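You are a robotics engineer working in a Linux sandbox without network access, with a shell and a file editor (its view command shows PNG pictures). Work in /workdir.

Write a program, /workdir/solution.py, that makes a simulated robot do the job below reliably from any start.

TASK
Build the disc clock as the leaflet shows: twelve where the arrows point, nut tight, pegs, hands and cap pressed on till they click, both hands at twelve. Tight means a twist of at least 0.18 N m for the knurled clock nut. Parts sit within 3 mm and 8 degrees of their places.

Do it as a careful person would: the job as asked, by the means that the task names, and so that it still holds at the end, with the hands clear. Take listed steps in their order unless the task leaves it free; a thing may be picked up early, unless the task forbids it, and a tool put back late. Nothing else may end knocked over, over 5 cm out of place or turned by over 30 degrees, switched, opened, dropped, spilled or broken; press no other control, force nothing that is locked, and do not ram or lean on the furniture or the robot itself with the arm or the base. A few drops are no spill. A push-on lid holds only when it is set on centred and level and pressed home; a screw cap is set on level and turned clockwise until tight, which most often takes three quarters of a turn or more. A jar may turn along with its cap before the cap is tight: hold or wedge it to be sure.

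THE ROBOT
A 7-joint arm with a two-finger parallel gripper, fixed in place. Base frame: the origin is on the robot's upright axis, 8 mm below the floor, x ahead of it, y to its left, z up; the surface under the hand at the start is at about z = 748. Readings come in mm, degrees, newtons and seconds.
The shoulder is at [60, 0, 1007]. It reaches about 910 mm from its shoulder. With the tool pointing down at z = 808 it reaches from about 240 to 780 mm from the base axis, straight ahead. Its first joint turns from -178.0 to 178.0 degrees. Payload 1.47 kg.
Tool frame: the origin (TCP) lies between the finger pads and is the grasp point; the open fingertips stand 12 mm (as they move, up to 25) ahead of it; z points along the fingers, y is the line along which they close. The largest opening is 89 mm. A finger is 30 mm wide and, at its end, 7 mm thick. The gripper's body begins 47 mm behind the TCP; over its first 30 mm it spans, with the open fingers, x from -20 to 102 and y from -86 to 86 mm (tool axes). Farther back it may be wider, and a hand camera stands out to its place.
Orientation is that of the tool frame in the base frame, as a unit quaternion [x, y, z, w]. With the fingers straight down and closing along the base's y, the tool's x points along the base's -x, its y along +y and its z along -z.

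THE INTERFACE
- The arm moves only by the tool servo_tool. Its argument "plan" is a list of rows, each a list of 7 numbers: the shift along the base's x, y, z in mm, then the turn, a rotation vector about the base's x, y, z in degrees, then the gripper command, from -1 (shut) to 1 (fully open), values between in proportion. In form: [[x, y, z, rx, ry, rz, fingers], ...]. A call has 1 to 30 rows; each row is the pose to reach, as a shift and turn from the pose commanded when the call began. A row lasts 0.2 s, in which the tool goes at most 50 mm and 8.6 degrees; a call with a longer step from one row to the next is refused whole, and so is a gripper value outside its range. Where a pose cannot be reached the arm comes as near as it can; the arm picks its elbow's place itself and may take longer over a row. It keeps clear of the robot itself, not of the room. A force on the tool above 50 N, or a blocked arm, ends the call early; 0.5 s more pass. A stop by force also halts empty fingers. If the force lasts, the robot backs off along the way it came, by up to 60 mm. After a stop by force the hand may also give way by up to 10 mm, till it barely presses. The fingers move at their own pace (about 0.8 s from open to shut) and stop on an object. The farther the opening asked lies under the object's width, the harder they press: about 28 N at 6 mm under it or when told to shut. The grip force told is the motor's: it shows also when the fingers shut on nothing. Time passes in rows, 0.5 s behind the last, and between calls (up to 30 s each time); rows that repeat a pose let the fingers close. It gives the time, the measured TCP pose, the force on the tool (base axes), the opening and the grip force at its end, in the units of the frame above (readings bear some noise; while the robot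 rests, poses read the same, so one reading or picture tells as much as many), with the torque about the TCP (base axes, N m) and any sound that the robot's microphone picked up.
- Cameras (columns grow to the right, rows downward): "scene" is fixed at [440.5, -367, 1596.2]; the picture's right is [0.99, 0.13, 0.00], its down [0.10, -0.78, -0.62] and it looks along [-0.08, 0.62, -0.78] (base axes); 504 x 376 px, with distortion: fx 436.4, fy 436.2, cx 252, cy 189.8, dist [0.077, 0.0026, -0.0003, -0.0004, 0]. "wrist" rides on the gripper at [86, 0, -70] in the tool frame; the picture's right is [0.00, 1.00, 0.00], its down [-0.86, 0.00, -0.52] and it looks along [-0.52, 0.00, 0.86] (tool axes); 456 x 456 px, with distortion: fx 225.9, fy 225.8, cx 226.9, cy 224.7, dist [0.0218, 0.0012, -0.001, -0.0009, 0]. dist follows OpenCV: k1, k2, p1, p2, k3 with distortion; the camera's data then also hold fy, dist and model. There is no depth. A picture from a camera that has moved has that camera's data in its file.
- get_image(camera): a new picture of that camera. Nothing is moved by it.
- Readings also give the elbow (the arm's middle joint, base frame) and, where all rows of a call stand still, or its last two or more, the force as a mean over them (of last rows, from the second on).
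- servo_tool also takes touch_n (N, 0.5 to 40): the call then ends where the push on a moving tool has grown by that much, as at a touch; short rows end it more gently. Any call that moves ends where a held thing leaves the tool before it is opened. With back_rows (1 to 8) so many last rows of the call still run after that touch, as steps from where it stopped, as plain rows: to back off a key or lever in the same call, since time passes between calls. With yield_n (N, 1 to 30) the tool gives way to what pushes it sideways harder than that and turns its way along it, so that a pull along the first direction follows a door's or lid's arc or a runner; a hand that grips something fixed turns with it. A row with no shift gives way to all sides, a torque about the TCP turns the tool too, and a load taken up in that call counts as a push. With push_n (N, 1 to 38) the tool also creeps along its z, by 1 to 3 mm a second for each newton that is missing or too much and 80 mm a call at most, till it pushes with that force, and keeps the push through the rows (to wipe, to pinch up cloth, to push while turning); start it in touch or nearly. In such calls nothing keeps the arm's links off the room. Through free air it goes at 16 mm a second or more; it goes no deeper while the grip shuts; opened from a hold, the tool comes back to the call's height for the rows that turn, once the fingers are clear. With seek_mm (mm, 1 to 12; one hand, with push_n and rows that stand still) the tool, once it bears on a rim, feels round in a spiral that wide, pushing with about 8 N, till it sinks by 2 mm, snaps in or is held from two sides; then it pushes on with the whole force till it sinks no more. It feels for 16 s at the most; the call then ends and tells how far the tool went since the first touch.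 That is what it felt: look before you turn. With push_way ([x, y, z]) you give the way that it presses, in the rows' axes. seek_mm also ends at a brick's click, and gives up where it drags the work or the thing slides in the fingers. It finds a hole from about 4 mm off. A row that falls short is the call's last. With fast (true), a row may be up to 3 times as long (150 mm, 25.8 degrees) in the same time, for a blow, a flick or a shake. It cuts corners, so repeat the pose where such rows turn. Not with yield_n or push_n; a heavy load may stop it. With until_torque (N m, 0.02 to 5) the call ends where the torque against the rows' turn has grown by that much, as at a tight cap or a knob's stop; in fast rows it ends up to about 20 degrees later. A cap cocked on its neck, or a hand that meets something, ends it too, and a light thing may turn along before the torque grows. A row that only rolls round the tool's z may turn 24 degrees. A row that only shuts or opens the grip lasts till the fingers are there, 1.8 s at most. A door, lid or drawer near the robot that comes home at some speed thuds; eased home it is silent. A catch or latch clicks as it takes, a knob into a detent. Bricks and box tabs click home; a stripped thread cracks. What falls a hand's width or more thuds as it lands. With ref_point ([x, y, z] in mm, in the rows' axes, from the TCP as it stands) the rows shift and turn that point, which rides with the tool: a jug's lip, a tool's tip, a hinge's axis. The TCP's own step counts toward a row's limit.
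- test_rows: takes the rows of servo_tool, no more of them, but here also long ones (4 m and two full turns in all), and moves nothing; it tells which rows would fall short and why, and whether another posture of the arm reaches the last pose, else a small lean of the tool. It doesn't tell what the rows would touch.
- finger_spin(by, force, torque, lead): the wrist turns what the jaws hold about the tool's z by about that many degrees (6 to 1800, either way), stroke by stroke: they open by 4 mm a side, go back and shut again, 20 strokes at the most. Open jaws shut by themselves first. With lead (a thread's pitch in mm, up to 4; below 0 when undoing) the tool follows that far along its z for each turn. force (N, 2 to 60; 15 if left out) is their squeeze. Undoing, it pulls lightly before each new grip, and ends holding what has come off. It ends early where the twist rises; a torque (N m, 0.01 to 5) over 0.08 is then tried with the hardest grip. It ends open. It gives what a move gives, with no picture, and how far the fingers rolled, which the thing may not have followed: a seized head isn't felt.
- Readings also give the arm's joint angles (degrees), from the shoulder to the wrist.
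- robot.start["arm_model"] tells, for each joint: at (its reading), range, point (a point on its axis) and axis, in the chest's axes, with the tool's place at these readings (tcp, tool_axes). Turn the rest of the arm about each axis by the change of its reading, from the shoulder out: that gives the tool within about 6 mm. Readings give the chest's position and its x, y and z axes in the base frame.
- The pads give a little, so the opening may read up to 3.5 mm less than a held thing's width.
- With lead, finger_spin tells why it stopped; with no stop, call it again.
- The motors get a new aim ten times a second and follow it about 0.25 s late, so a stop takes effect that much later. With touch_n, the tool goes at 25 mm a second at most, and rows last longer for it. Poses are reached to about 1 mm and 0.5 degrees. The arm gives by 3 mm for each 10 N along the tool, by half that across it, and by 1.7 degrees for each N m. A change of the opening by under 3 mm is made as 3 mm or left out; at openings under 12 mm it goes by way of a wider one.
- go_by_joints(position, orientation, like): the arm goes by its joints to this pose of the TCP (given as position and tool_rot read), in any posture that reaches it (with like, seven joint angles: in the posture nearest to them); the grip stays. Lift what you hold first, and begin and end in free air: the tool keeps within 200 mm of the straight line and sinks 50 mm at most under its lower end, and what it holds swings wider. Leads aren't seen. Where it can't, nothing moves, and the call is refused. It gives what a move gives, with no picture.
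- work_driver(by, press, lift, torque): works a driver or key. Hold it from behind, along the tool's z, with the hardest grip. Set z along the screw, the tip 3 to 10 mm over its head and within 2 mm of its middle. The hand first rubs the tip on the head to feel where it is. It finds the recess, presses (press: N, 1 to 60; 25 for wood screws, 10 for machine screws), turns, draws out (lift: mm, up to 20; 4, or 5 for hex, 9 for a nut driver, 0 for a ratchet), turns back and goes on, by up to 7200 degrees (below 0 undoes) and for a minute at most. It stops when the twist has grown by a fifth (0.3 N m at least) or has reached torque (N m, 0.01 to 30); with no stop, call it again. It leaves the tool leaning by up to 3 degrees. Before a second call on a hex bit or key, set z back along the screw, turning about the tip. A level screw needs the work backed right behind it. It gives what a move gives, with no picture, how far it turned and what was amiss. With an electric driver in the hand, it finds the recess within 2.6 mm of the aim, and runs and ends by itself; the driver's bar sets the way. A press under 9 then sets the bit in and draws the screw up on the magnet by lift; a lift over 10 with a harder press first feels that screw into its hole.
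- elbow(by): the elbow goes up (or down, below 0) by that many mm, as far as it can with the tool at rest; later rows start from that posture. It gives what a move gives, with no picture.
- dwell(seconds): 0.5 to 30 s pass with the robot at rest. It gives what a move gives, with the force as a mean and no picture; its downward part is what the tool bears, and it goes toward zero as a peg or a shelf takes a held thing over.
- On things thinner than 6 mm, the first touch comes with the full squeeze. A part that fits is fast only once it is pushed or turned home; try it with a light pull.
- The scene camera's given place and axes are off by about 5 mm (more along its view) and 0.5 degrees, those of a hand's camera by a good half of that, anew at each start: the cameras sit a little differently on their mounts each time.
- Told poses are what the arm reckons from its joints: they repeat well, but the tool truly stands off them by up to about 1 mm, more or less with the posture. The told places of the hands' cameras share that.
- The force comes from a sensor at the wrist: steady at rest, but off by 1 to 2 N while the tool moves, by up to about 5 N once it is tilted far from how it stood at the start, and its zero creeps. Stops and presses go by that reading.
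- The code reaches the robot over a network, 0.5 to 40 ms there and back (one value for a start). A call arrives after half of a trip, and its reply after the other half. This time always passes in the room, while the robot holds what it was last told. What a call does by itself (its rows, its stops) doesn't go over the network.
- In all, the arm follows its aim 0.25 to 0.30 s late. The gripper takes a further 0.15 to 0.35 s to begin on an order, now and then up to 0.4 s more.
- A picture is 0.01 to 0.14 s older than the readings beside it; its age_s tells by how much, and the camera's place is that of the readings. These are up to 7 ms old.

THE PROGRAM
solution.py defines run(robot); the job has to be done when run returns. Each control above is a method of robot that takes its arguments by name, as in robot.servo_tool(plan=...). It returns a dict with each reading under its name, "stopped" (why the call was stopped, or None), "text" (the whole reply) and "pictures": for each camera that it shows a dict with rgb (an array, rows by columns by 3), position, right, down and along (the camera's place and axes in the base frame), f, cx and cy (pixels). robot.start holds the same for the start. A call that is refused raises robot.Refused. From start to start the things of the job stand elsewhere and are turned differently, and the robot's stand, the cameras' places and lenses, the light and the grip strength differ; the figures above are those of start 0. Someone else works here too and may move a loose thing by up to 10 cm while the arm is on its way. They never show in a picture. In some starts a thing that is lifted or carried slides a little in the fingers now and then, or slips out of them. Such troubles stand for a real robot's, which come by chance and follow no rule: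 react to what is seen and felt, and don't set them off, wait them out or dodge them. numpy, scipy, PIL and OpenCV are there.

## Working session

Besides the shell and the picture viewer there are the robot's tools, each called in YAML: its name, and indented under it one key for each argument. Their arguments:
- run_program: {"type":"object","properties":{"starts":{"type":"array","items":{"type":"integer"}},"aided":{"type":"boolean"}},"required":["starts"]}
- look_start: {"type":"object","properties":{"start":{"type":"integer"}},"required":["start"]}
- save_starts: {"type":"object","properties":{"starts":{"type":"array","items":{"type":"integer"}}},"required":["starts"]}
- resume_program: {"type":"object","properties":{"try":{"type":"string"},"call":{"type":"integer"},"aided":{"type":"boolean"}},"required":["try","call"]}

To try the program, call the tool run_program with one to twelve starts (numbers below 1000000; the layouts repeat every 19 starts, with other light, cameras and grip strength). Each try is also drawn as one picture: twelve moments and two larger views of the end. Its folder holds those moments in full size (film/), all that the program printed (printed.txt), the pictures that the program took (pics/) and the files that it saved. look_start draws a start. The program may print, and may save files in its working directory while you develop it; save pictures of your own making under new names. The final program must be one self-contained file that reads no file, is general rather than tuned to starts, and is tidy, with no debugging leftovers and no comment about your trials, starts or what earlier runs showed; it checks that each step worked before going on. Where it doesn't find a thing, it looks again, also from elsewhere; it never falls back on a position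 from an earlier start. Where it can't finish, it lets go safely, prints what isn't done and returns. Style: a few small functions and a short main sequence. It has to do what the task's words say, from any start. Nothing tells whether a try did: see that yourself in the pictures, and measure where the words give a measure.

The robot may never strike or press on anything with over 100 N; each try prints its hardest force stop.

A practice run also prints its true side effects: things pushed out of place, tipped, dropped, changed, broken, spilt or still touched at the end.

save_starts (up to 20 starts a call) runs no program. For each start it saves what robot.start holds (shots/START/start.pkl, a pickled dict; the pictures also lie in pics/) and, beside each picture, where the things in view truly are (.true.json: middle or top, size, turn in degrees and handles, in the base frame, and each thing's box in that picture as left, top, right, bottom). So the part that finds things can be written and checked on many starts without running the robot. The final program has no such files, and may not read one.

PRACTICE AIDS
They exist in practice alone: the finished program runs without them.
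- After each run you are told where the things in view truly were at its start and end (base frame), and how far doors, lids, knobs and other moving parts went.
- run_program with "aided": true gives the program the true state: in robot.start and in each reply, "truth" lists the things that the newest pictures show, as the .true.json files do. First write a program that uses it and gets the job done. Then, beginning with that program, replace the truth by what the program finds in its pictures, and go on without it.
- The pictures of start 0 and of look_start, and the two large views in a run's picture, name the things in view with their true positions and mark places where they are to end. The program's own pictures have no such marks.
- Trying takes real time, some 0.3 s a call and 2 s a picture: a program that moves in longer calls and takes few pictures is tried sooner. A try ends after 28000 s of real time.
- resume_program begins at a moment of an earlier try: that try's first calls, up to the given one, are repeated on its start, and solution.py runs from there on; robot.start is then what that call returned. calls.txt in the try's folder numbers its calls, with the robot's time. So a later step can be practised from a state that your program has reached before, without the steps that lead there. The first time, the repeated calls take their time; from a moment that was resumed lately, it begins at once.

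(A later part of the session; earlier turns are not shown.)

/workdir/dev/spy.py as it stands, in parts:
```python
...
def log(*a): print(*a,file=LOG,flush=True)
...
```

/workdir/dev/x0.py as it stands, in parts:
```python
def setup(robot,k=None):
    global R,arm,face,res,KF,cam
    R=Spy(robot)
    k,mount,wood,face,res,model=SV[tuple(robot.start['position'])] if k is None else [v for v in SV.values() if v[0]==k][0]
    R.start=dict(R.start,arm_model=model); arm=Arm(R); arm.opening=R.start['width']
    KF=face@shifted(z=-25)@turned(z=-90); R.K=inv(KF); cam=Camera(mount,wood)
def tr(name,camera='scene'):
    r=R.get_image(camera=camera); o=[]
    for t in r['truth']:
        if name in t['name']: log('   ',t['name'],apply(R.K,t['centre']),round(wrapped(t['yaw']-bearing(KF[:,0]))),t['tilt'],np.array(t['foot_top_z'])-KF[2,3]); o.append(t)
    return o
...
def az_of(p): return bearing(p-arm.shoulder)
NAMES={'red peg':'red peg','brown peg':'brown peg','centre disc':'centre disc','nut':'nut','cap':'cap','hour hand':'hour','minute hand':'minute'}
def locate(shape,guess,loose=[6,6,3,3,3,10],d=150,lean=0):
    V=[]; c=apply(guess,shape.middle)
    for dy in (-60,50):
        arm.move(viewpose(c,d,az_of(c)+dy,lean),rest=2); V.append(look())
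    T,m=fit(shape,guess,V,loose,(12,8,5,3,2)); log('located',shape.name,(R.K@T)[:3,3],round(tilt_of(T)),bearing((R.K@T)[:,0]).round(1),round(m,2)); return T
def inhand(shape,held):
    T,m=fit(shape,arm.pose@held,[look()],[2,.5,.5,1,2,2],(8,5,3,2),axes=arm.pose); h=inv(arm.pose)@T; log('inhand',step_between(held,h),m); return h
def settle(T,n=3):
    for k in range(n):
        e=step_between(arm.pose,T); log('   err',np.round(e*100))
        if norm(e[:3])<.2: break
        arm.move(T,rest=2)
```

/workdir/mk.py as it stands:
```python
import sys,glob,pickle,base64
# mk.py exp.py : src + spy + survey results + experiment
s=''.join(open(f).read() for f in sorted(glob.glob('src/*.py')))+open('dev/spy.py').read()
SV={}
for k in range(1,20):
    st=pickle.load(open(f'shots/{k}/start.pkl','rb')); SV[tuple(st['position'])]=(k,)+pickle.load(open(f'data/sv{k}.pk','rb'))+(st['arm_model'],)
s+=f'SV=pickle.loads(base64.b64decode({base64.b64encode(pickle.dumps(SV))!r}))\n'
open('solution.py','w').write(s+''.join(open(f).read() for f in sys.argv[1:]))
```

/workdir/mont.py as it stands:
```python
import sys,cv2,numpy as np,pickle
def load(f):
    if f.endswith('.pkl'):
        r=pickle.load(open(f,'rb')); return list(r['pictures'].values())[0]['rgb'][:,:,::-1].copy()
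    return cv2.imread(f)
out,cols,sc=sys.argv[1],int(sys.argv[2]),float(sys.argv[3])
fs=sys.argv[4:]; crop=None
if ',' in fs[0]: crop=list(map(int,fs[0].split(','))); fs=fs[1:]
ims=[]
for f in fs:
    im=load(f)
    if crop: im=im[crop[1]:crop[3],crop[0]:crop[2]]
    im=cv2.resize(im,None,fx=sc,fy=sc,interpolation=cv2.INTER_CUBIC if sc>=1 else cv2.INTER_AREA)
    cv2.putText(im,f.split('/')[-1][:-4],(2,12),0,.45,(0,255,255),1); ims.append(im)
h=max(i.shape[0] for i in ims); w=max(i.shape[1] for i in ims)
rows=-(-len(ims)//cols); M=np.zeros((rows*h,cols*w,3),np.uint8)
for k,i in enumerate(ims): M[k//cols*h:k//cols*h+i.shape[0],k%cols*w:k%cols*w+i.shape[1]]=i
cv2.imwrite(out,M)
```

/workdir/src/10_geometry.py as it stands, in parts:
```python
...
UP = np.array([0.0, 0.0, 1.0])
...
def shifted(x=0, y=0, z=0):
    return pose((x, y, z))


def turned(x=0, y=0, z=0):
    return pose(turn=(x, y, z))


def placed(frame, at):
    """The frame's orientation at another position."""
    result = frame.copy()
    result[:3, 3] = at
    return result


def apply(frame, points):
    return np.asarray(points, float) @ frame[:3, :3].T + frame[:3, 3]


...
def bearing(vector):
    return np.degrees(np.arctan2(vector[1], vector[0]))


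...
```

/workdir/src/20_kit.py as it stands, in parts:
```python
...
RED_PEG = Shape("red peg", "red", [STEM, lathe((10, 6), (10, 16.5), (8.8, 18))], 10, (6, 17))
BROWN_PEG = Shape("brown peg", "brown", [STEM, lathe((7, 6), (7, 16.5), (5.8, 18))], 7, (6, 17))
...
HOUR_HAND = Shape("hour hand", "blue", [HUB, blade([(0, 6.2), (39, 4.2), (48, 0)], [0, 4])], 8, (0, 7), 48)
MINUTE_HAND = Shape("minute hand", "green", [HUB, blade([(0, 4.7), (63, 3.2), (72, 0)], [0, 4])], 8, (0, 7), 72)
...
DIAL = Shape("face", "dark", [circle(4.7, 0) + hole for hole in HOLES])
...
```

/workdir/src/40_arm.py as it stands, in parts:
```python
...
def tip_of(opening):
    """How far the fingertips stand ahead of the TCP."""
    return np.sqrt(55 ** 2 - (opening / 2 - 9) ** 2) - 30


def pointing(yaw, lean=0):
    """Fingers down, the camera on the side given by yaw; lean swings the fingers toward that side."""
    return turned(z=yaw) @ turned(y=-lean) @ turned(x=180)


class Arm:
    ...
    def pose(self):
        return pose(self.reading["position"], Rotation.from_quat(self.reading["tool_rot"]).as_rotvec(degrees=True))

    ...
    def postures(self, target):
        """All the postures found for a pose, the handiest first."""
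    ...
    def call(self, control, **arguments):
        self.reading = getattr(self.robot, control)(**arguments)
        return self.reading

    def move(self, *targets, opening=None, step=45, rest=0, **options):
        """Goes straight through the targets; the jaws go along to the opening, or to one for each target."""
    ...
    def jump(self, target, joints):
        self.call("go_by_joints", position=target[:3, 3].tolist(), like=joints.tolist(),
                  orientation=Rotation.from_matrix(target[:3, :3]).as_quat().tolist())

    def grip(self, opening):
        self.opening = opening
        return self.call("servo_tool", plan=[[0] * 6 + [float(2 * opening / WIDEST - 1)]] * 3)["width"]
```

resume_program:
  try: "010_start3"
  call: 78
  aided: true

```text
start 3: the program ran to its end; ended at 207 s after 10 calls; force stops 0; side effects: none; picture: runs/011_start3/film.png
truly, at the start (base frame, mm): clock face middle [295.0, 503.0, 765.0], turned -39.0 degrees; brown centre disc middle [705.0, 317.0, 749.0], turned -39.0 degrees; small brown peg middle [409.0, 254.0, 739.0], turned -95.0 degrees; small brown peg middle [471.0, 139.0, 739.0], turned -162.0 degrees; small brown peg middle [621.0, 73.0, 747.0], turned -39.0 degrees; small brown peg middle [703.0, 17.0, 739.0], turned 28.0 degrees; small brown peg middle [440.0, 218.0, 739.0], turned -124.0 degrees; small brown peg middle [614.0, 143.0, 747.0], turned -39.0 degrees; small brown peg middle [653.0, 111.0, 747.0], turned -39.0 degrees; small brown peg middle [691.0, 79.0, 747.0], turned -39.0 degrees; large red peg middle [634.0, 243.0, 742.0], turned -42.0 degrees; large red peg middle [646.0, 182.0, 747.0], turned -39.0 degrees; large red peg middle [684.0, 150.0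, 747.0], turned -39.0 degrees; large red peg middle [723.0, 118.0, 747.0], turned -39.0 degrees; knurled clock nut middle [665.0, 268.0, 750.0], turned -39.0 degrees; short blue hour hand middle [759.0, 237.0, 750.0], turned -45.0 degrees
truly, at the end (base frame, mm): clock face middle [491.0, 341.0, 770.0], turned -41.0 degrees; brown centre disc middle [492.0, 341.0, 781.0], turned -34.0 degrees; small brown peg middle [409.0, 254.0, 739.0], turned -95.0 degrees; small brown peg middle [471.0, 139.0, 739.0], turned -162.0 degrees; small brown peg middle [621.0, 73.0, 747.0], turned -39.0 degrees; small brown peg middle [703.0, 17.0, 739.0], turned 28.0 degrees; small brown peg middle [440.0, 218.0, 739.0], turned -124.0 degrees; small brown peg middle [614.0, 143.0, 747.0], turned -39.0 degrees; small brown peg middle [653.0, 111.0, 747.0], turned -39.0 degrees; small brown peg middle [691.0, 79.0, 747.0], turned -39.0 degrees; large red peg middle [634.0, 243.0, 742.0], turned -42.0 degrees; large red peg middle [646.0, 182.0, 747.0], turned -39.0 degrees; large red peg middle [684.0, 150.0, 747.0], turned -39.0 degrees; large red peg middle [723.0, 118.0, 747.0], turned -39.0 degrees; knurled clock nut middle [492.0, 341.0, 789.0], turned 134.0 degrees; short blue hour hand middle [759.0, 237.0, 750.0], turned -45.0 degrees
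```

```bash
cd /workdir && tail -3 runs/010_start3/calls.txt; cat > L <<'EOF'
#!/bin/bash
for d in $(ls -d runs/* | tail -${1:-1}); do echo $d; grep -v ' image$' $d/log.txt | sed 's/; the commanded pose.*//'; tail -8 $d/printed.txt; done
EOF
chmod +x L; ./L
```

```text
77 89.6 s get_image
78 91.3 s servo_tool
79 91.4 s get_image
runs/011_start3
#1 servo {'plan': 3} t92 [254.1  -1.3  97.7] F [-0.4  0.  -0.3] w 25.9 q [ 34  25   5 108  -3  48   2] 
   err [-3.  1. 14.  0.  0.  0.]
    knurled clock nut [254.2  -1.1  78. ] 14 0 [74. 82.]
#3 servo {'plan': 12, 'touch_n': 3} t95 [254.6  -1.1  80.5] F [-0.2 -0.1  0.6] w 25.9 q [ 34  26   5 109  -4  45   2] stopped in row 11: the force on the tool changed by as much as was asked
    knurled clock nut [254.2  -1.1  60. ] 13 0 [56. 65.]
#5 servo {'plan': 4, 'push_n': 8, 'seek_mm': 3} t103 [254.8  -2.   80.2] F [ 0.3  1.5 -0.3] w 25.9 q [ 33  26   6 111  -3  43   2] the tool went since the first touch: [-0.6, -0.9, -0.1] | stopped in row 4: it sank and bears again, or is held from two sides
    knurled clock nut [254.9  -1.9  61. ] 13 0 [57. 65.]
#7 finge {'by': 720, 'force': 15, 'torque': 0.25, 'lead': 1} t145 [255.8  -1.9  78.9] F [-0.2 -0.4 -0.4] w 38.7 q [ 61  28 -24 111  16  43 169] fingers rolled: 720.0 | strokes: 5
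    knurled clock nut [255.6  -1.2  59. ] 10 0 [55. 63.]
#9 finge {'by': 1800, 'force': 15, 'torque': 0.25, 'lead': 1} t207 [254.5  -0.7  77.6] F [ 0.2 -0.5  0.2] w 39.7 q [ 70  31 -35 110  23  45 176] fingers rolled: 910.0 | strokes: 6
    knurled clock nut [255.   -0.4  57. ] 173 0 [53. 61.]
```

```bash
cd /workdir && python -c "
import pickle
for n in (8,10):
    r=pickle.load(open(f'runs/011_start3/im_{n:04d}.pkl','rb')); print(r['reading']); print([t for t in r['truth'] if 'nut' in t['name'] or 'disc' in t['name']])
"; python mont.py v/a.png 4 2.2 128,110,328,310 runs/011_start3/im_*.pkl
```

```text
{'stopped': None, 'text': 'time: 145.2\nposition: [491.7, 339.4, 810.9]\ntool_rot: [-0.326, 0.945, 0.005, 0.016]\nwrist_force: [-0.4, -0.2, -0.4]\nmean force: [-0.5, 0.11, -0.26]\nwrist_torque: [0.04, -0.08, -0.01]\nwidth: 38.7\ngripper_force: 0.0\njoint angles: [60.7, 27.6, -24.4, 110.7, 16.2, 43.1, 169.1]\nelbow: [166.1, 145.0, 1245.0]\nchest position: [-0.1, -0.1, 1006.8]\nchest axes: [[1.0, 0.0, 0.0], [0.0, 1.0, 0.0], [0.0, 0.0, 1.0]]\nfingers rolled: 720.0\nstrokes: 5', 'time': 145.2, 'position': [491.7, 339.4, 810.9], 'tool_rot': [-0.326, 0.945, 0.005, 0.016], 'wrist_force': [-0.4, -0.2, -0.4], 'mean force': [-0.5, 0.11, -0.26], 'wrist_torque': [0.04, -0.08, -0.01], 'width': 38.7, 'gripper_force': 0.0, 'joint angles': [60.7, 27.6, -24.4, 110.7, 16.2, 43.1, 169.1], 'elbow': [166.1, 145.0, 1245.0], 'chest position': [-0.1, -0.1, 1006.8], 'chest axes': [[1.0, 0.0, 0.0], [0.0, 1.0, 0.0], [0.0, 0.0, 1.0]], 'fingers rolled': 720.0, 'strokes': 5}
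[{'name': 'brown centre disc', 'centre': [492.0, 340.0, 781.0], 'size': [50.0, 50.0, 6.0], 'yaw': -34.0, 'tilt': 0, 'foot_top_z': [778.0, 784.0]}, {'name': 'knurled clock nut', 'centre': [492.0, 340.0, 791.0], 'size': [26.0, 26.0, 8.0], 'yaw': -29.0, 'tilt': 0, 'foot_top_z': [787.0, 795.0]}]
{'stopped': None, 'text': 'time: 206.7\nposition: [491.5, 341.1, 809.6]\ntool_rot: [-0.239, 0.971, 0.0, 0.016]\nwrist_force: [-0.2, -0.5, 0.2]\nmean force: [-0.07, -0.63, -0.11]\nwrist_torque: [0.08, -0.03, 0.0]\nwidth: 39.7\ngripper_force: 0.0\njoint angles: [70.1, 30.7, -34.6, 109.7, 22.9, 45.0, 175.6]\nelbow: [151.1, 165.0, 1237.0]\nchest position: [-0.1, -0.1, 1006.8]\nchest axes: [[1.0, 0.0, 0.0], [0.0, 1.0, 0.0], [0.0, 0.0, 1.0]]\nfingers rolled: 910.0\nstrokes: 6', 'time': 206.7, 'position': [491.5, 341.1, 809.6], 'tool_rot': [-0.239, 0.971, 0.0, 0.016], 'wrist_force': [-0.2, -0.5, 0.2], 'mean force': [-0.07, -0.63, -0.11], 'wrist_torque': [0.08, -0.03, 0.0], 'width': 39.7, 'gripper_force': 0.0, 'joint angles': [70.1, 30.7, -34.6, 109.7, 22.9, 45.0, 175.6], 'elbow': [151.1, 165.0, 1237.0], 'chest position': [-0.1, -0.1, 1006.8], 'chest axes': [[1.0, 0.0, 0.0], [0.0, 1.0, 0.0], [0.0, 0.0, 1.0]], 'fingers rolled': 910.0, 'strokes': 6}
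[{'name': 'brown centre disc', 'centre': [492.0, 341.0, 781.0], 'size': [50.0, 50.0, 6.0], 'yaw': -34.0, 'tilt': 0, 'foot_top_z': [778.0, 784.0]}, {'name': 'knurled clock nut', 'centre': [492.0, 341.0, 789.0], 'size': [26.0, 26.0, 8.0], 'yaw': 134.0, 'tilt': 0, 'foot_top_z': [785.0, 793.0]}]
```

View /workdir/v/a.png

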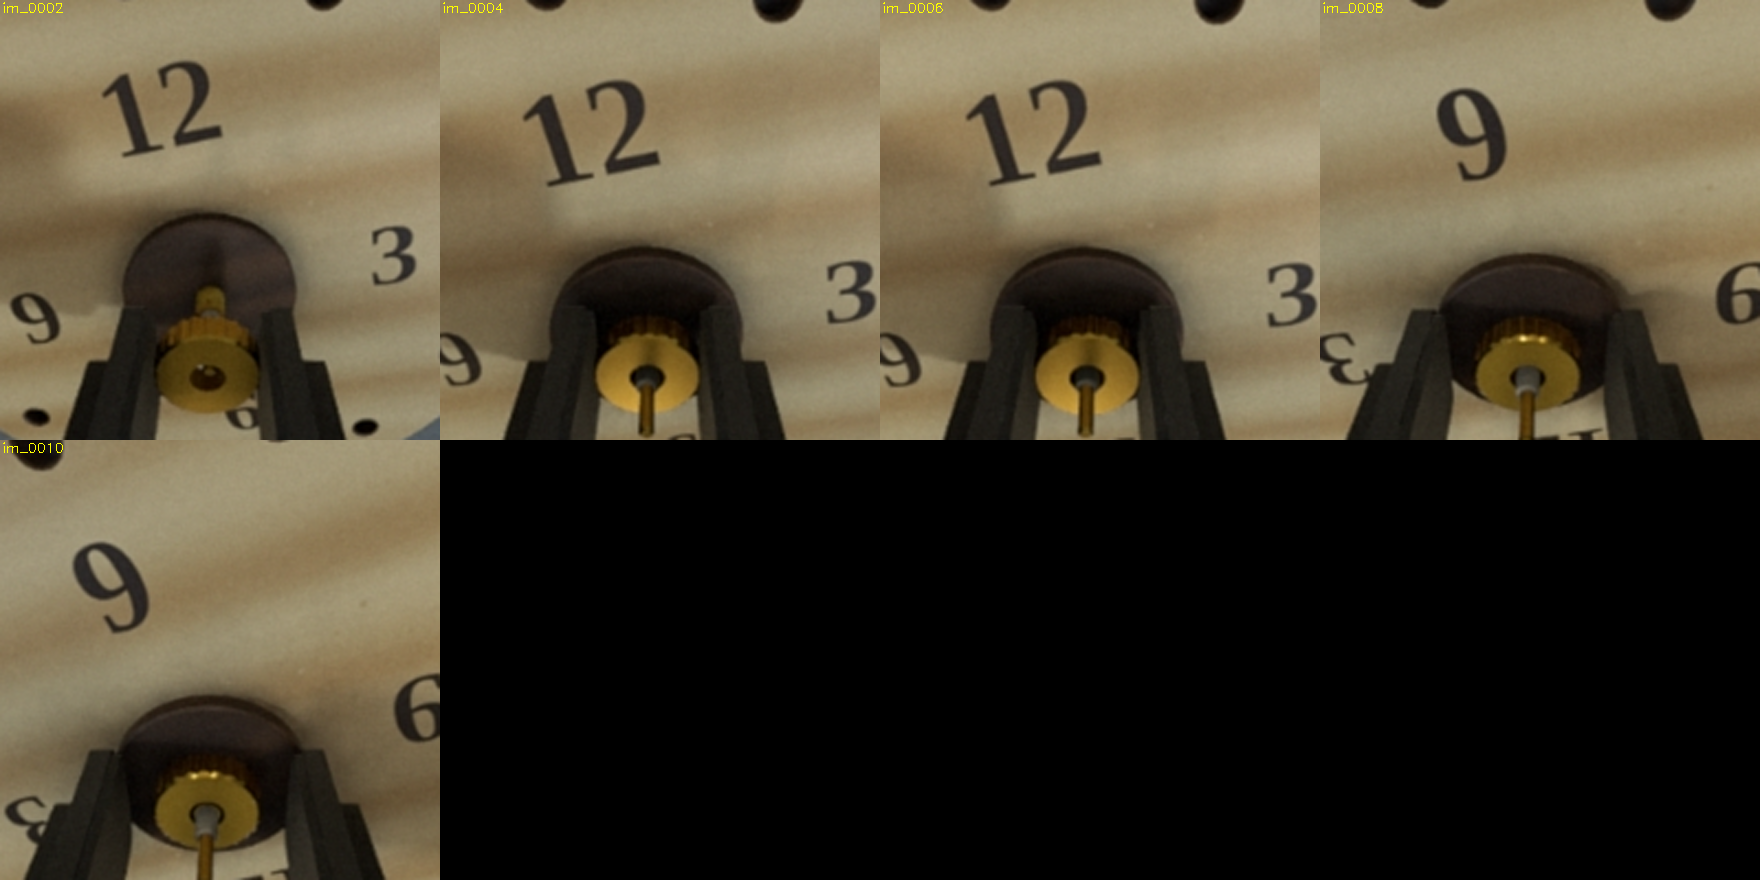

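```bash
cd /workdir && cat > dev/x2.py <<'EOF'
def run(robot):
    setup(robot,3)
    c=apply(KF,[254.5,-0.9,0]); S=placed(pointing(az_of(c)),c+UP*78)
    arm.move(shifted(z=60)@arm.pose); T=shifted(z=60)@S; arm.jump(T,arm.postures(T)[0]); arm.move(S,rest=2); settle(S)
    arm.call('finger_spin',by=900,force=15,torque=0.25,lead=.75); tr('nut','wrist'); log(R.last['wrist_torque']); tr('face')
    arm.move(shifted(z=60)@arm.pose); arm.jump(T,arm.postures(T)[0]); arm.move(S,rest=2); settle(S)
    arm.grip(0); log(R.last['wrist_torque'])
    arm.move(*[arm.pose@turned(z=a) for a in range(1,20)],until_torque=.22); log(R.last['wrist_torque']); tr('nut','wrist')
    arm.grip(50); arm.move(shifted(z=60)@arm.pose)
    F=locate(DIAL,res['jig']@shifted(z=30),[3,3,3,2,2,3],210)
    for shape,xyz,yaw,goal in ((RED_PEG,(475,-27,6),0,F@shifted(83,0,9)),(BROWN_PEG,(475,-77,6),0,F@turned(z=30)@shifted(83,0,9)),(HOUR_HAND,(527,58,14),86,F@shifted(z=31)),(MINUTE_HAND,(572,58,14),90,F@shifted(z=39))):
        arm.move(shifted(z=40)@arm.pose)
        P=locate(shape,KF@pose(xyz,(0,0,yaw)),lean=15*(shape.length>0)); tr(NAMES[shape.name],'wrist')
        w=2*shape.radius; lean=12 if shape.length else 0
        G=placed(pointing(bearing(P[:,0]) if shape.length else az_of(P[:3,3]),lean),P[:3,3])@shifted(z=-tip_of(w)-shape.band[0]-(2 if not shape.length else 0))
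        arm.move(shifted(z=25)@G,opening=w+14,rest=1); arm.move(G,rest=2,step=15); settle(G,1); arm.grip(0); G=arm.pose
        arm.move(shifted(z=20)@G,placed(G,(G[:3,3]+c)/2+UP*110),rest=2); held=inhand(shape,inv(G)@P)
        if not shape.length: goal=placed(P,goal[:3,3]); goal=pose(goal[:3,3],(0,0,bearing(P[:,0])))
        S=goal@inv(held); up=24 if shape.length else 9
        arm.move(shifted(z=50)@S); arm.move(shifted(z=up)@S,rest=2); settle(shifted(z=up)@S); tr(NAMES[shape.name],'wrist'); log('goal',(R.K@goal)[:3,3])
        arm.move(shifted(z=-3)@S,step=2,touch_n=3); tr(NAMES[shape.name],'wrist')
        arm.move(arm.pose,rest=3,push_n=30,seek_mm=3); tr(NAMES[shape.name],'wrist')
        arm.grip(w+12); arm.move(shifted(z=60)@S); tr(NAMES[shape.name],'wrist')
EOF
sed -i "s/if name in t\['name'\]: log/if name in t['name'] and norm((t['centre']-arm.pose[:3,3])[:2])<(35 if 'peg' in name else 500): log/" dev/x0.py
python mk.py dev/x0.py dev/x2.py; tail -2 runs/011_start3/calls.txt
```

```text
87 206.7 s finger_spin
88 206.8 s get_image
```

resume_program:
  try: "011_start3"
  call: 87
  aided: true

```text
start 3: the program ran to its end; ended at 419 s after 124 calls; force stops 0; side effects: none; picture: runs/012_start3/film.png
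truly, at the start (base frame, mm): clock face middle [295.0, 503.0, 765.0], turned -39.0 degrees; brown centre disc middle [705.0, 317.0, 749.0], turned -39.0 degrees; small brown peg middle [409.0, 254.0, 739.0], turned -95.0 degrees; small brown peg middle [471.0, 139.0, 739.0], turned -162.0 degrees; small brown peg middle [621.0, 73.0, 747.0], turned -39.0 degrees; small brown peg middle [703.0, 17.0, 739.0], turned 28.0 degrees; small brown peg middle [440.0, 218.0, 739.0], turned -124.0 degrees; small brown peg middle [614.0, 143.0, 747.0], turned -39.0 degrees; small brown peg middle [653.0, 111.0, 747.0], turned -39.0 degrees; small brown peg middle [691.0, 79.0, 747.0], turned -39.0 degrees; large red peg middle [634.0, 243.0, 742.0], turned -42.0 degrees; large red peg middle [646.0, 182.0, 747.0], turned -39.0 degrees; large red peg middle [684.0, 150.0, 747.0], turned -39.0 degrees; large red peg middle [723.0, 118.0, 747.0], turned -39.0 degrees; knurled clock nut middle [665.0, 268.0, 750.0], turned -39.0 degrees; short blue hour hand middle [759.0, 237.0, 750.0], turned -45.0 degrees
truly, at the end (base frame, mm): clock face middle [492.0, 342.0, 770.0], turned -40.0 degrees; brown centre disc middle [492.0, 342.0, 781.0], turned -33.0 degrees; small brown peg middle [409.0, 254.0, 739.0], turned -95.0 degrees; small brown peg middle [471.0, 139.0, 739.0], turned -162.0 degrees; small brown peg middle [621.0, 73.0, 747.0], turned -39.0 degrees; small brown peg middle [703.0, 17.0, 739.0], turned 28.0 degrees; small brown peg middle [440.0, 218.0, 739.0], turned -124.0 degrees; small brown peg middle [505.0, 423.0, 785.0], turned -42.0 degrees; small brown peg middle [653.0, 111.0, 747.0], turned -39.0 degrees; small brown peg middle [691.0, 79.0, 747.0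], turned -39.0 degrees; large red peg middle [634.0, 243.0, 742.0], turned -42.0 degrees; large red peg middle [545.0, 405.0, 781.0], turned -38.0 degrees; large red peg middle [684.0, 150.0, 747.0], turned -39.0 degrees; large red peg middle [723.0, 118.0, 747.0], turned -39.0 degrees; knurled clock nut middle [492.0, 342.0, 788.0], turned -37.0 degrees; short blue hour hand middle [505.0, 357.0, 797.0], turned -41.0 degrees
```

```bash
cd /workdir && ./L
```

```text
runs/012_start3
#1 servo {'plan': 2} t208 [254.7  -0.6 137.5] F [-0.4 -0.5  0.2] w 39.7 q [ 79  27 -45 107  23  53 176] 
#2 go_by {'like': [38.3, 21.0, 0.0, 106.1, -0.0, 52.9, -0.0]} t212 [254.7  -1.1 137.7] F [-0.2 -0.9 -0.1] w 39.7 q [ 40  21  -1 106   0  53   0] 
#3 servo {'plan': 4} t213 [254.2  -1.   78.3] F [-0.3 -0.8 -0.3] w 39.7 q [ 39  26  -1 109   1  45   0] 
   err [ 33. -14. -26.   4. -11.   4.]
#4 servo {'plan': 3} t214 [254.2  -0.9  78.4] F [-0.4 -0.6 -0.2] w 39.7 q [ 39  26  -1 109   1  45   0] 
   err [ 23. -14. -36.   4. -11.   4.]
#5 servo {'plan': 3} t216 [254.9  -0.2  77.4] F [-0.  -0.8 -0.2] w 39.7 q [ 39  27  -1 108   1  45   0] 
   err [-77. -24.  64.   4. -11.   4.]
#6 servo {'plan': 3} t217 [254.1  -0.9  78.6] F [-0.  -0.4 -0.5] w 39.7 q [ 39  26  -1 109   1  45   0] 
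#7 finge {'by': 900, 'force': 15, 'torque': 0.25, 'lead': 0.75} t256 [254.8  -0.2  77.1] F [-0.3 -0.6 -0.3] w 38.7 q [ 54  28 -17 109  11  45 118] fingers rolled: 500.0 | strokes: 5 | stopped: the twist at the wrist rose to the torque asked for
    knurled clock nut [255.   -0.4  56. ] 3 0 [52. 60.]
[0.05, -0.09, 0.0]
    clock face [255.   -0.4  38. ] 0 0 [31. 46.]
#10 servo {'plan': 2} t257 [255.   -1.3 136.7] F [-0.2 -0.2 -0.7] w 38.7 q [ 55  22 -19 106   9  53 120] 
#11 go_by {'like': [38.3, 21.0, 0.0, 106.1, -0.0, 52.9, -0.0]} t260 [254.5  -1.  138. ] F [-0.4 -0.6 -0.6] w 38.7 q [ 37  21   2 106  -1  53   1] 
#12 servo {'plan': 4} t261 [254.3  -1.3  77.8] F [-0.1 -0.5 -0.5] w 38.7 q [ 36  26   2 109  -1  44   0] 
   err [ 43.  16.  24. -36.  -0. -21.]
#13 servo {'plan': 3} t262 [255.   -0.3  77.8] F [-0.2 -0.5 -0.5] w 38.7 q [ 37  27   2 108  -1  45   1] 
   err [-77. -14.  24.  18.  18.  26.]
#14 servo {'plan': 3} t263 [254.3  -1.4  78.9] F [-0.3 -0.5  0.1] w 38.7 q [ 37  27   2 108  -1  46   0] 
   err [ 43.  26. -86.  30. -50. -32.]
#15 servo {'plan': 3} t265 [254.4  -0.7  77.5] F [-0.1 -0.1  0. ] w 38.7 q [ 36  26   2 109  -1  44   1] 
#16 servo {'plan': 3} t266 [254.9  -0.9  77.5] F [ 1.7 -0.7 -0.2] w 25.3 q [ 37  26   2 109  -1  44   1] 
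[-0.01, -0.05, -0.02]
#17 servo {'plan': 19, 'until_torque': 0.22} t268 [255.   -0.7  77.5] F [ 0.7 -0.4 -0.3] w 25.3 q [ 37  26   1 109  -1  44   3] stopped in row 4: the torque grew by the amount asked
[0.02, -0.08, 0.02]
    knurled clock nut [255.   -0.4  56. ] 1 0 [52. 60.]
#19 servo {'plan': 3} t270 [255.   -0.7  77.5] F [-0.4 -0.5 -0.1] w 49.6 q [ 37  26   1 109  -1  44   3] 
#20 servo {'plan': 2} t270 [254.7  -1.6 137.5] F [-0.7 -0.2 -0.9] w 49.6 q [ 37  21   2 107  -1  52   3] 
#21 servo {'plan': 10} t273 [258.2   2.1 151.6] F [-0.4 -0.2 -0.2] w 49.6 q [ 43  21  -6 104   3  55  58] 
#23 servo {'plan': 16} t277 [253.1   2.  150.9] F [-0.4 -0.2 -0.1] w 49.6 q [ 29  21  11 105  -5  55 -46] 
located face [254.5  -0.2  30.7] 0 88.1 0.93
#25 servo {'plan': 1} t278 [253.8   1.9 190.3] F [-1.1 -0.1 -0.2] w 49.6 q [ 28  18  11 102  -4  60 -47] 
#26 servo {'plan': 19} t282 [451.7 -25.2  82.9] F [-0.4 -0.2 -0.8] w 49.6 q [ 31  36 -15  94  11  52  55] 
#28 servo {'plan': 16} t286 [481.9 -48.5  82.5] F [-0.9 -0.2 -0.5] w 49.6 q [ 10  34   6  95  -5  50 -48] 
located red peg [475.3 -25.7   5.8] 1 0.9 0.91
    large red peg [474.9 -25.5  15. ] 0 0 [ 6. 24.]
#31 servo {'plan': 8} t289 [475.3 -26.4  64.1] F [-0.4 -0.2 -0.2] w 33.3 q [19 39 -3 91  2 50 -2] 
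#32 servo {'plan': 4} t290 [475.1 -25.4  38.2] F [-0.4 -0.3 -0.2] w 33.3 q [21 42 -4 91  4 47 -3] 
   err [  2. -38.  67. -13.  10.  -3.]
#33 servo {'plan': 3} t291 [475.  -25.1  39.3] F [-0.6  0.1 -0.3] w 33.3 q [21 41 -4 91  4 47 -3] 
#34 servo {'plan': 3} t293 [475.6 -26.   39.5] F [-0.5 -0.3 -0.4] w 19.5 q [21 41 -4 91  4 48 -3] 
#35 servo {'plan': 6} t295 [364.8 -13.7 129.4] F [-0.2 -0.1 -0.6] w 19.5 q [ 30  26  -3 101   2  54   9] 
inhand [-0.5  0.5  0.  -0.  -0.2  0.1] 0.5014429234209885
#37 servo {'plan': 4} t296 [258.3  82.6 123.6] F [-0.1 -0.3 -0.2] w 19.5 q [40 37  0 84  0 58 22] 
#38 servo {'plan': 3} t298 [256.9  83.1  82.5] F [-0.2 -0.5 -0.3] w 19.5 q [39 40  0 86  1 52 21] 
   err [ 10. -92.  -6. -38.  11. -34.]
#39 servo {'plan': 3} t299 [257.6  82.5  82. ] F [-0.7  0.1 -0.8] w 19.5 q [39 40  0 85  1 54 22] 
   err [-10.  -2.  44.  28. -38.  13.]
#40 servo {'plan': 3} t300 [257.6  82.4  82. ] F [-0.4 -0.3 -0.7] w 19.5 q [40 40  0 86  0 53 22] 
   err [ 0.  8. 44. 19. 19. 13.]
#41 servo {'plan': 3} t301 [257.4  82.5  83.2] F [-0.9 -0.1 -0.1] w 19.5 q [39 40  0 86  1 52 21] 
    large red peg [257.5  83.1  59. ] 0 5 [49. 69.]
goal [257.3  82.8  39.8]
#43 servo {'plan': 7, 'touch_n': 3} t303 [257.   82.9  78.6] F [-0.6 -1.   1.4] w 19.5 q [40 40  0 86  0 52 22] stopped in row 6: the force on the tool changed by as much as was asked
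    large red peg [256.8  83.9  55. ] -1 5 [44. 65.]
#45 servo {'plan': 4, 'push_n': 30, 'seek_mm': 3} t309 [257.1  82.2  71.3] F [-1.4 -0.8  1.9] w 19.5 q [39 41  0 86  0 52 22] the tool went since the first touch: [-0.3, -0.7, -6.9] | heard: snap | stopped in row 4: it sank and bears again, or is held from two sides
    large red peg [257.3  81.7  48. ] 0 1 [39. 58.]
#47 servo {'plan': 3} t310 [257.6  83.3  71.1] F [-0.9  0.4  1.4] w 31.7 q [39 42  0 85  0 53 22] 
#48 servo {'plan': 2} t312 [258.2  81.4 132.3] F [-0.6 -0.4 -1. ] w 31.7 q [39 36  1 84  0 59 22] 
    large red peg [258.1  82.4  49. ] 0 0 [39. 58.]
#50 servo {'plan': 1} t312 [257.2  82.4 173.6] F [-0.7 -0.2  0. ] w 31.7 q [39 34  1 80  0 65 22] 
#51 servo {'plan': 10} t315 [452.9 -74.7  81.3] F [-0.9 -0.3 -0.4] w 31.7 q [ 29  29 -14 106   9  47  56] 
#53 servo {'plan': 16} t319 [479.7 -99.1  82.2] F [-0.6 -0.4 -0.3] w 31.7 q [  8  27   6 107  -4  46 -49] 
located brown peg [474.7 -76.    5.9] 2 1.5 0.66
    small brown peg [475. -76.  15.] 0 0 [ 6. 24.]
#56 servo {'plan': 8} t321 [475.7 -76.4  64. ] F [-0.4 -0.5 -0.4] w 28.8 q [ 18  32  -4 103   4  46  -2] 
#57 servo {'plan': 4} t323 [474.5 -76.1  38.7] F [-0.5 -0.4 -0.1] w 28.8 q [ 18  34  -4 104   3  42  -2] 
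   err [15. -9. 16. 24. -8.  2.]
#58 servo {'plan': 3} t324 [474.7 -75.9  38.9] F [-0.5 -0.5 -0.2] w 28.8 q [ 18  34  -4 104   3  42  -2] 
#59 servo {'plan': 3} t325 [474.7 -76.   38.9] F [-0.5 -0.5 -0.4] w 13.4 q [ 18  34  -4 104   4  42  -3] 
#60 servo {'plan': 7} t327 [364.2 -38.7 130.3] F [-0.7 -0.3 -0.3] w 13.4 q [ 28  21  -2 107   1  51  11] 
inhand [ 0.3 -0.4 -0.1  0.   0.3  0. ] 0.6541024232569027
#62 servo {'plan': 5} t329 [216.3  72.3 122.9] F [-0.2  0.4 -0.1] w 13.4 q [41 33  2 91 -2 54 30] 
#63 servo {'plan': 3} t330 [214.8  71.3  81.5] F [-0.3 -0.1 -0.6] w 13.4 q [42 36  2 93 -2 48 30] 
   err [ 47. -15.  21.   2.   7.   2.]
#64 servo {'plan': 3} t331 [214.8  71.1  81.5] F [-0.2 -0.2 -0.4] w 13.4 q [42 36  2 93 -2 48 30] 
   err [57. -5. 21.  2.  7.  2.]
#65 servo {'plan': 3} t332 [215.3  72.   81.3] F [-0.6 -0.6 -0.2] w 13.4 q [41 36  2 93 -2 48 30] 
   err [-33. -45.  41.   2.   7.   2.]
#66 servo {'plan': 3} t334 [215.3  72.   81.4] F [-0.6 -0.6 -0.3] w 13.4 q [41 36  2 93 -2 48 30] 
    small brown peg [216.1  73.7  58. ] -1 7 [48. 68.]
goal [215.4  73.1  39.8]
#68 servo {'plan': 6, 'touch_n': 3} t335 [215.9  71.2  78.1] F [-0.4 -1.1  1.1] w 13.4 q [41 36  3 93 -1 48 29] stopped in row 5: the force on the tool changed by as much as was asked
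    small brown peg [216.7  72.9  55. ] -1 6 [45. 65.]
#70 servo {'plan': 4, 'push_n': 30, 'seek_mm': 3} t346 [212.1  69.5  72.1] F [-0.4 -1.1  1.6] w 13.4 q [42 36  3 94 -2 47 31] the tool went since the first touch: [-4.0, 0.9, -5.8] | stopped in row 4: it sank and bears again, or is held from two sides
    small brown peg [213.   71.2  52. ] -2 2 [43. 61.]
#72 servo {'plan': 3} t348 [212.2  70.   71.7] F [-1.6 -0.6  1.9] w 25.6 q [41 36  3 94 -2 47 31] 
#73 servo {'plan': 2} t349 [215.8  71.8 132.2] F [-0.7 -0.1 -0.5] w 25.6 q [41 32  3 91 -2 55 30] 
    small brown peg [212.8  69.8  53. ] -3 11 [42. 64.]
#75 servo {'plan': 1} t350 [215.5  71.2 171.6] F [-0.7 -0.4 -0.4] w 25.6 q [41 29  3 89 -2 60 30] 
#76 servo {'plan': 10} t352 [489.4  75.8  75.3] F [-0.4 -0.1 -0.3] w 25.6 q [ 34  55 -15  65  -2  56  68] 
#78 servo {'plan': 16} t356 [539.2  36.6  75. ] F [-0.3 -0.3 -0.1] w 25.6 q [ -3  52  23  73  -7  49 -54] 
located hour hand [525.9  69.5  14. ] 1 84.5 0.91
    short blue hour hand [527.3  88.7  18. ] -6 0 [14. 21.]
#81 servo {'plan': 4} t358 [525.3  64.3  63.9] F [-0.4 -0.3 -0.1] w 29.4 q [  7  54  14  69  -7  47 -26] 
#82 servo {'plan': 4} t359 [525.6  64.7  38.3] F [-0.9 -0.8 -0.3] w 29.4 q [  8  56  14  69  -7  45 -26] 
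   err [-37. -10.  23. -22.  -4.   4.]
#83 servo {'plan': 3} t360 [525.5  64.7  38.3] F [-0.7 -0.4 -0.3] w 29.4 q [  8  56  13  69  -8  45 -26] 
#84 servo {'plan': 3} t362 [525.6  64.7  38.3] F [-0.4 -0.6 -0.2] w 16.0 q [  8  56  13  69  -8  45 -26] 
#85 servo {'plan': 7} t364 [389.4  31.8 128.9] F [-0.2  0.2 -0.8] w 16.0 q [ 12  29  16 100  -6  40 -16] 
inhand [ 0.3  0.2 -0.  -0.1  0.3  0.5] 0.8727511090265974
#87 servo {'plan': 4} t365 [255.2  -5.3 136.3] F [-0.4 -0.3 -0.1] w 16.0 q [ 18  16  20 119  -7  36  -7] 
#88 servo {'plan': 3} t366 [253.3  -4.7 110.1] F [-0.5 -0.4 -0.4] w 16.0 q [ 19  18  19 120  -9  32  -5] 
   err [ 51. -55.  -9.   7. -13.   8.]
#89 servo {'plan': 3} t368 [254.7  -4.8 109.9] F [-0.7 -0.4 -0.4] w 16.0 q [ 19  18  19 120  -9  32  -6] 
   err [-49.  45.  11.   1.  37. -41.]
#90 servo {'plan': 3} t369 [253.4  -4.6 109.9] F [-0.6 -0.6 -0.4] w 16.0 q [ 19  18  20 120  -8  32  -6] 
   err [ 41. -55.  11. -45. -12.  15.]
#91 servo {'plan': 3} t370 [254.1  -5.3 109.8] F [-0.7 -0.3 -0.6] w 16.0 q [ 19  18  19 120  -8  32  -5] 
    short blue hour hand [254.7  18.8  89. ] -2 1 [85. 93.]
goal [254.5  -0.2  61.7]
#93 servo {'plan': 14, 'touch_n': 3} t373 [254.5  -4.9  90.4] F [-0.5 -0.4 -0.8] w 16.0 q [ 20  21  18 120 -10  30  -4] stopped in row 12: the force on the tool changed by as much as was asked
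    short blue hour hand [255.5  19.4  70. ] -2 1 [65. 74.]
#95 servo {'plan': 4, 'push_n': 30, 'seek_mm': 3} t385 [255.4  -4.7  86.5] F [-1.  -1.5  1.5] w 16.0 q [ 19  21  19 121 -10  29  -5] the tool went since the first touch: [0.2, -1.0, -4.3] | stopped in row 4: it sank and bears again, or is held from two sides
    short blue hour hand [256.1  18.6  66. ] -2 1 [63. 70.]
#97 servo {'plan': 3} t387 [255.7  -4.   85.2] F [-0.9 -0.3 -0.5] w 28.2 q [ 19  22  19 121 -10  28  -5] 
#98 servo {'plan': 2} t388 [253.4  -4.7 145.8] F [-0.2 -0.7 -1. ] w 28.2 q [ 18  14  21 119  -6  37  -7] 
    short blue hour hand [255.5  19.4  65. ] -2 6 [58. 71.]
#100 servo {'plan': 1} t388 [254.3  -4.9 186.1] F [-0.7 -1.2 -0.5] w 28.2 q [ 17  11  22 116  -4  43  -9] 
#101 servo {'plan': 14} t392 [532.5  85.9  75.3] F [-0.7 -0.4 -0.6] w 28.2 q [25 65 -6 45 -8 65 70] 
#103 servo {'plan': 16} t396 [582.4  43.3  74.5] F [-0.6 -0.6 -0.5] w 28.2 q [ -5  61  28  58 -13  56 -51] 
located minute hand [572.3  58.5  13.9] 2 89.9 0.8
#106 servo {'plan': 3} t397 [572.5  53.8  64.6] F [-0.1 -0.6 -0.9] w 31.4 q [  1  61  22  58 -14  54 -33] 
#107 servo {'plan': 4} t399 [572.   53.2  37.4] F [-0.1 -0.8 -0.1] w 31.4 q [  1  63  21  58 -14  51 -33] 
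   err [ 30. -17. 101.  -3.  15.  26.]
#108 servo {'plan': 3} t400 [572.3  53.1  38.7] F [-0.4 -0.7 -0.4] w 31.4 q [  1  64  21  57 -14  53 -34] 
#109 servo {'plan': 3} t402 [572.3  53.1  38.7] F [-0.6 -0.7 -0.6] w 16.0 q [  1  64  21  57 -14  53 -34] 
#110 servo {'plan': 7} t404 [413.2  26.1 129.3] F [-0.5 -0.4 -0.4] w 16.0 q [  0  32  27  98 -12  43 -20] 
inhand [-1.2 -0.5  1.9  0.   4.   0.6] 0.7453205805847359
#112 servo {'plan': 4} t405 [253.9  -2.5 146.7] F [-0.1 -0.6 -0.2] w 16.0 q [ 10  18  30 114 -13  44  -2] 
#113 servo {'plan': 3} t406 [255.1  -2.3 121.2] F [-0.3 -0.5 -0.4] w 16.0 q [ 11  21  29 115 -15  41  -1] 
   err [-72.  53. -27.  -2.  11.  15.]
#114 servo {'plan': 3} t408 [253.9  -2.4 121. ] F [-0.6 -0.7 -0.3] w 16.0 q [ 11  21  29 114 -15  41  -2] 
   err [ 28. -17.  -7.   9. -33. -38.]
#115 servo {'plan': 3} t409 [254.5  -1.5 121.1] F [-0.1 -0.6 -0.1] w 16.0 q [ 11  21  29 115 -15  41  -1] 
   err [-72. -47. -17.  -2.  11.  15.]
#116 servo {'plan': 3} t410 [254.5  -3.  121.1] F [-0.4 -0.7 -0.2] w 16.0 q [ 11  21  29 115 -15  41  -1] 
goal [254.5  -0.2  69.7]
#118 servo {'plan': 14, 'touch_n': 3} t413 [254.8  -2.7 103.3] F [-0.3 -0.6 -0.4] w 16.0 q [ 12  23  28 116 -16  38   0] stopped in row 11: the force on the tool changed by as much as was asked
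#120 servo {'plan': 4, 'push_n': 30, 'seek_mm': 3} t416 [253.9  -1.8  91.8] F [-0.4 -2.4  1.7] w 16.0 q [ 12  24  27 116 -18  37   1] the tool went since the first touch: [-0.2, 1.0, -11.7] | heard: snap | stopped in row 4: it sank and bears again, or is held from two sides
#122 servo {'plan': 3} t418 [254.2  -1.5  90.9] F [-0.6 -0.5 -0.3] w 28.2 q [ 13  24  27 115 -18  37   1] 
#123 servo {'plan': 2} t419 [254.   -2.1 156.9] F [-0.4 -0.8 -0.6] w 28.2 q [ 10  17  30 113 -12  46  -3] 
```

```bash
cd /workdir && python -c "
import pickle
for n in (105,117,119,121,124):
    r=pickle.load(open(f'runs/012_start3/im_{n:04d}.pkl','rb')); print(len(r['truth']),[t for t in r['truth'] if 'peg' not in t['name']][-2:])
"; python mont.py v/a.png 5 2.2 148,150,308,310 runs/012_start3/im_0{036,042,061,067,069,071,074,092,094,096,099,111,117,121,124}.pkl
```

```text
16 [{'name': 'knurled clock nut', 'centre': [492.0, 341.0, 788.0], 'size': [26.0, 26.0, 8.0], 'yaw': -37.0, 'tilt': 0, 'foot_top_z': [784.0, 792.0]}, {'name': 'short blue hour hand', 'centre': [505.0, 356.0, 797.0], 'size': [16.0, 56.0, 7.0], 'yaw': -41.0, 'tilt': 6, 'foot_top_z': [790.0, 803.0]}]
16 [{'name': 'knurled clock nut', 'centre': [492.0, 341.0, 788.0], 'size': [26.0, 26.0, 8.0], 'yaw': -37.0, 'tilt': 0, 'foot_top_z': [784.0, 792.0]}, {'name': 'short blue hour hand', 'centre': [505.0, 356.0, 797.0], 'size': [16.0, 56.0, 7.0], 'yaw': -41.0, 'tilt': 6, 'foot_top_z': [790.0, 803.0]}]
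16 [{'name': 'knurled clock nut', 'centre': [493.0, 341.0, 788.0], 'size': [26.0, 26.0, 8.0], 'yaw': -37.0, 'tilt': 0, 'foot_top_z': [784.0, 792.0]}, {'name': 'short blue hour hand', 'centre': [506.0, 356.0, 797.0], 'size': [16.0, 56.0, 7.0], 'yaw': -41.0, 'tilt': 6, 'foot_top_z': [790.0, 803.0]}]
16 [{'name': 'knurled clock nut', 'centre': [492.0, 341.0, 788.0], 'size': [26.0, 26.0, 8.0], 'yaw': -37.0, 'tilt': 0, 'foot_top_z': [784.0, 792.0]}, {'name': 'short blue hour hand', 'centre': [505.0, 356.0, 797.0], 'size': [16.0, 56.0, 7.0], 'yaw': -41.0, 'tilt': 0, 'foot_top_z': [793.0, 801.0]}]
16 [{'name': 'knurled clock nut', 'centre': [492.0, 342.0, 788.0], 'size': [26.0, 26.0, 8.0], 'yaw': -37.0, 'tilt': 0, 'foot_top_z': [784.0, 792.0]}, {'name': 'short blue hour hand', 'centre': [505.0, 357.0, 797.0], 'size': [16.0, 56.0, 7.0], 'yaw': -41.0, 'tilt': 0, 'foot_top_z': [793.0, 800.0]}]
```

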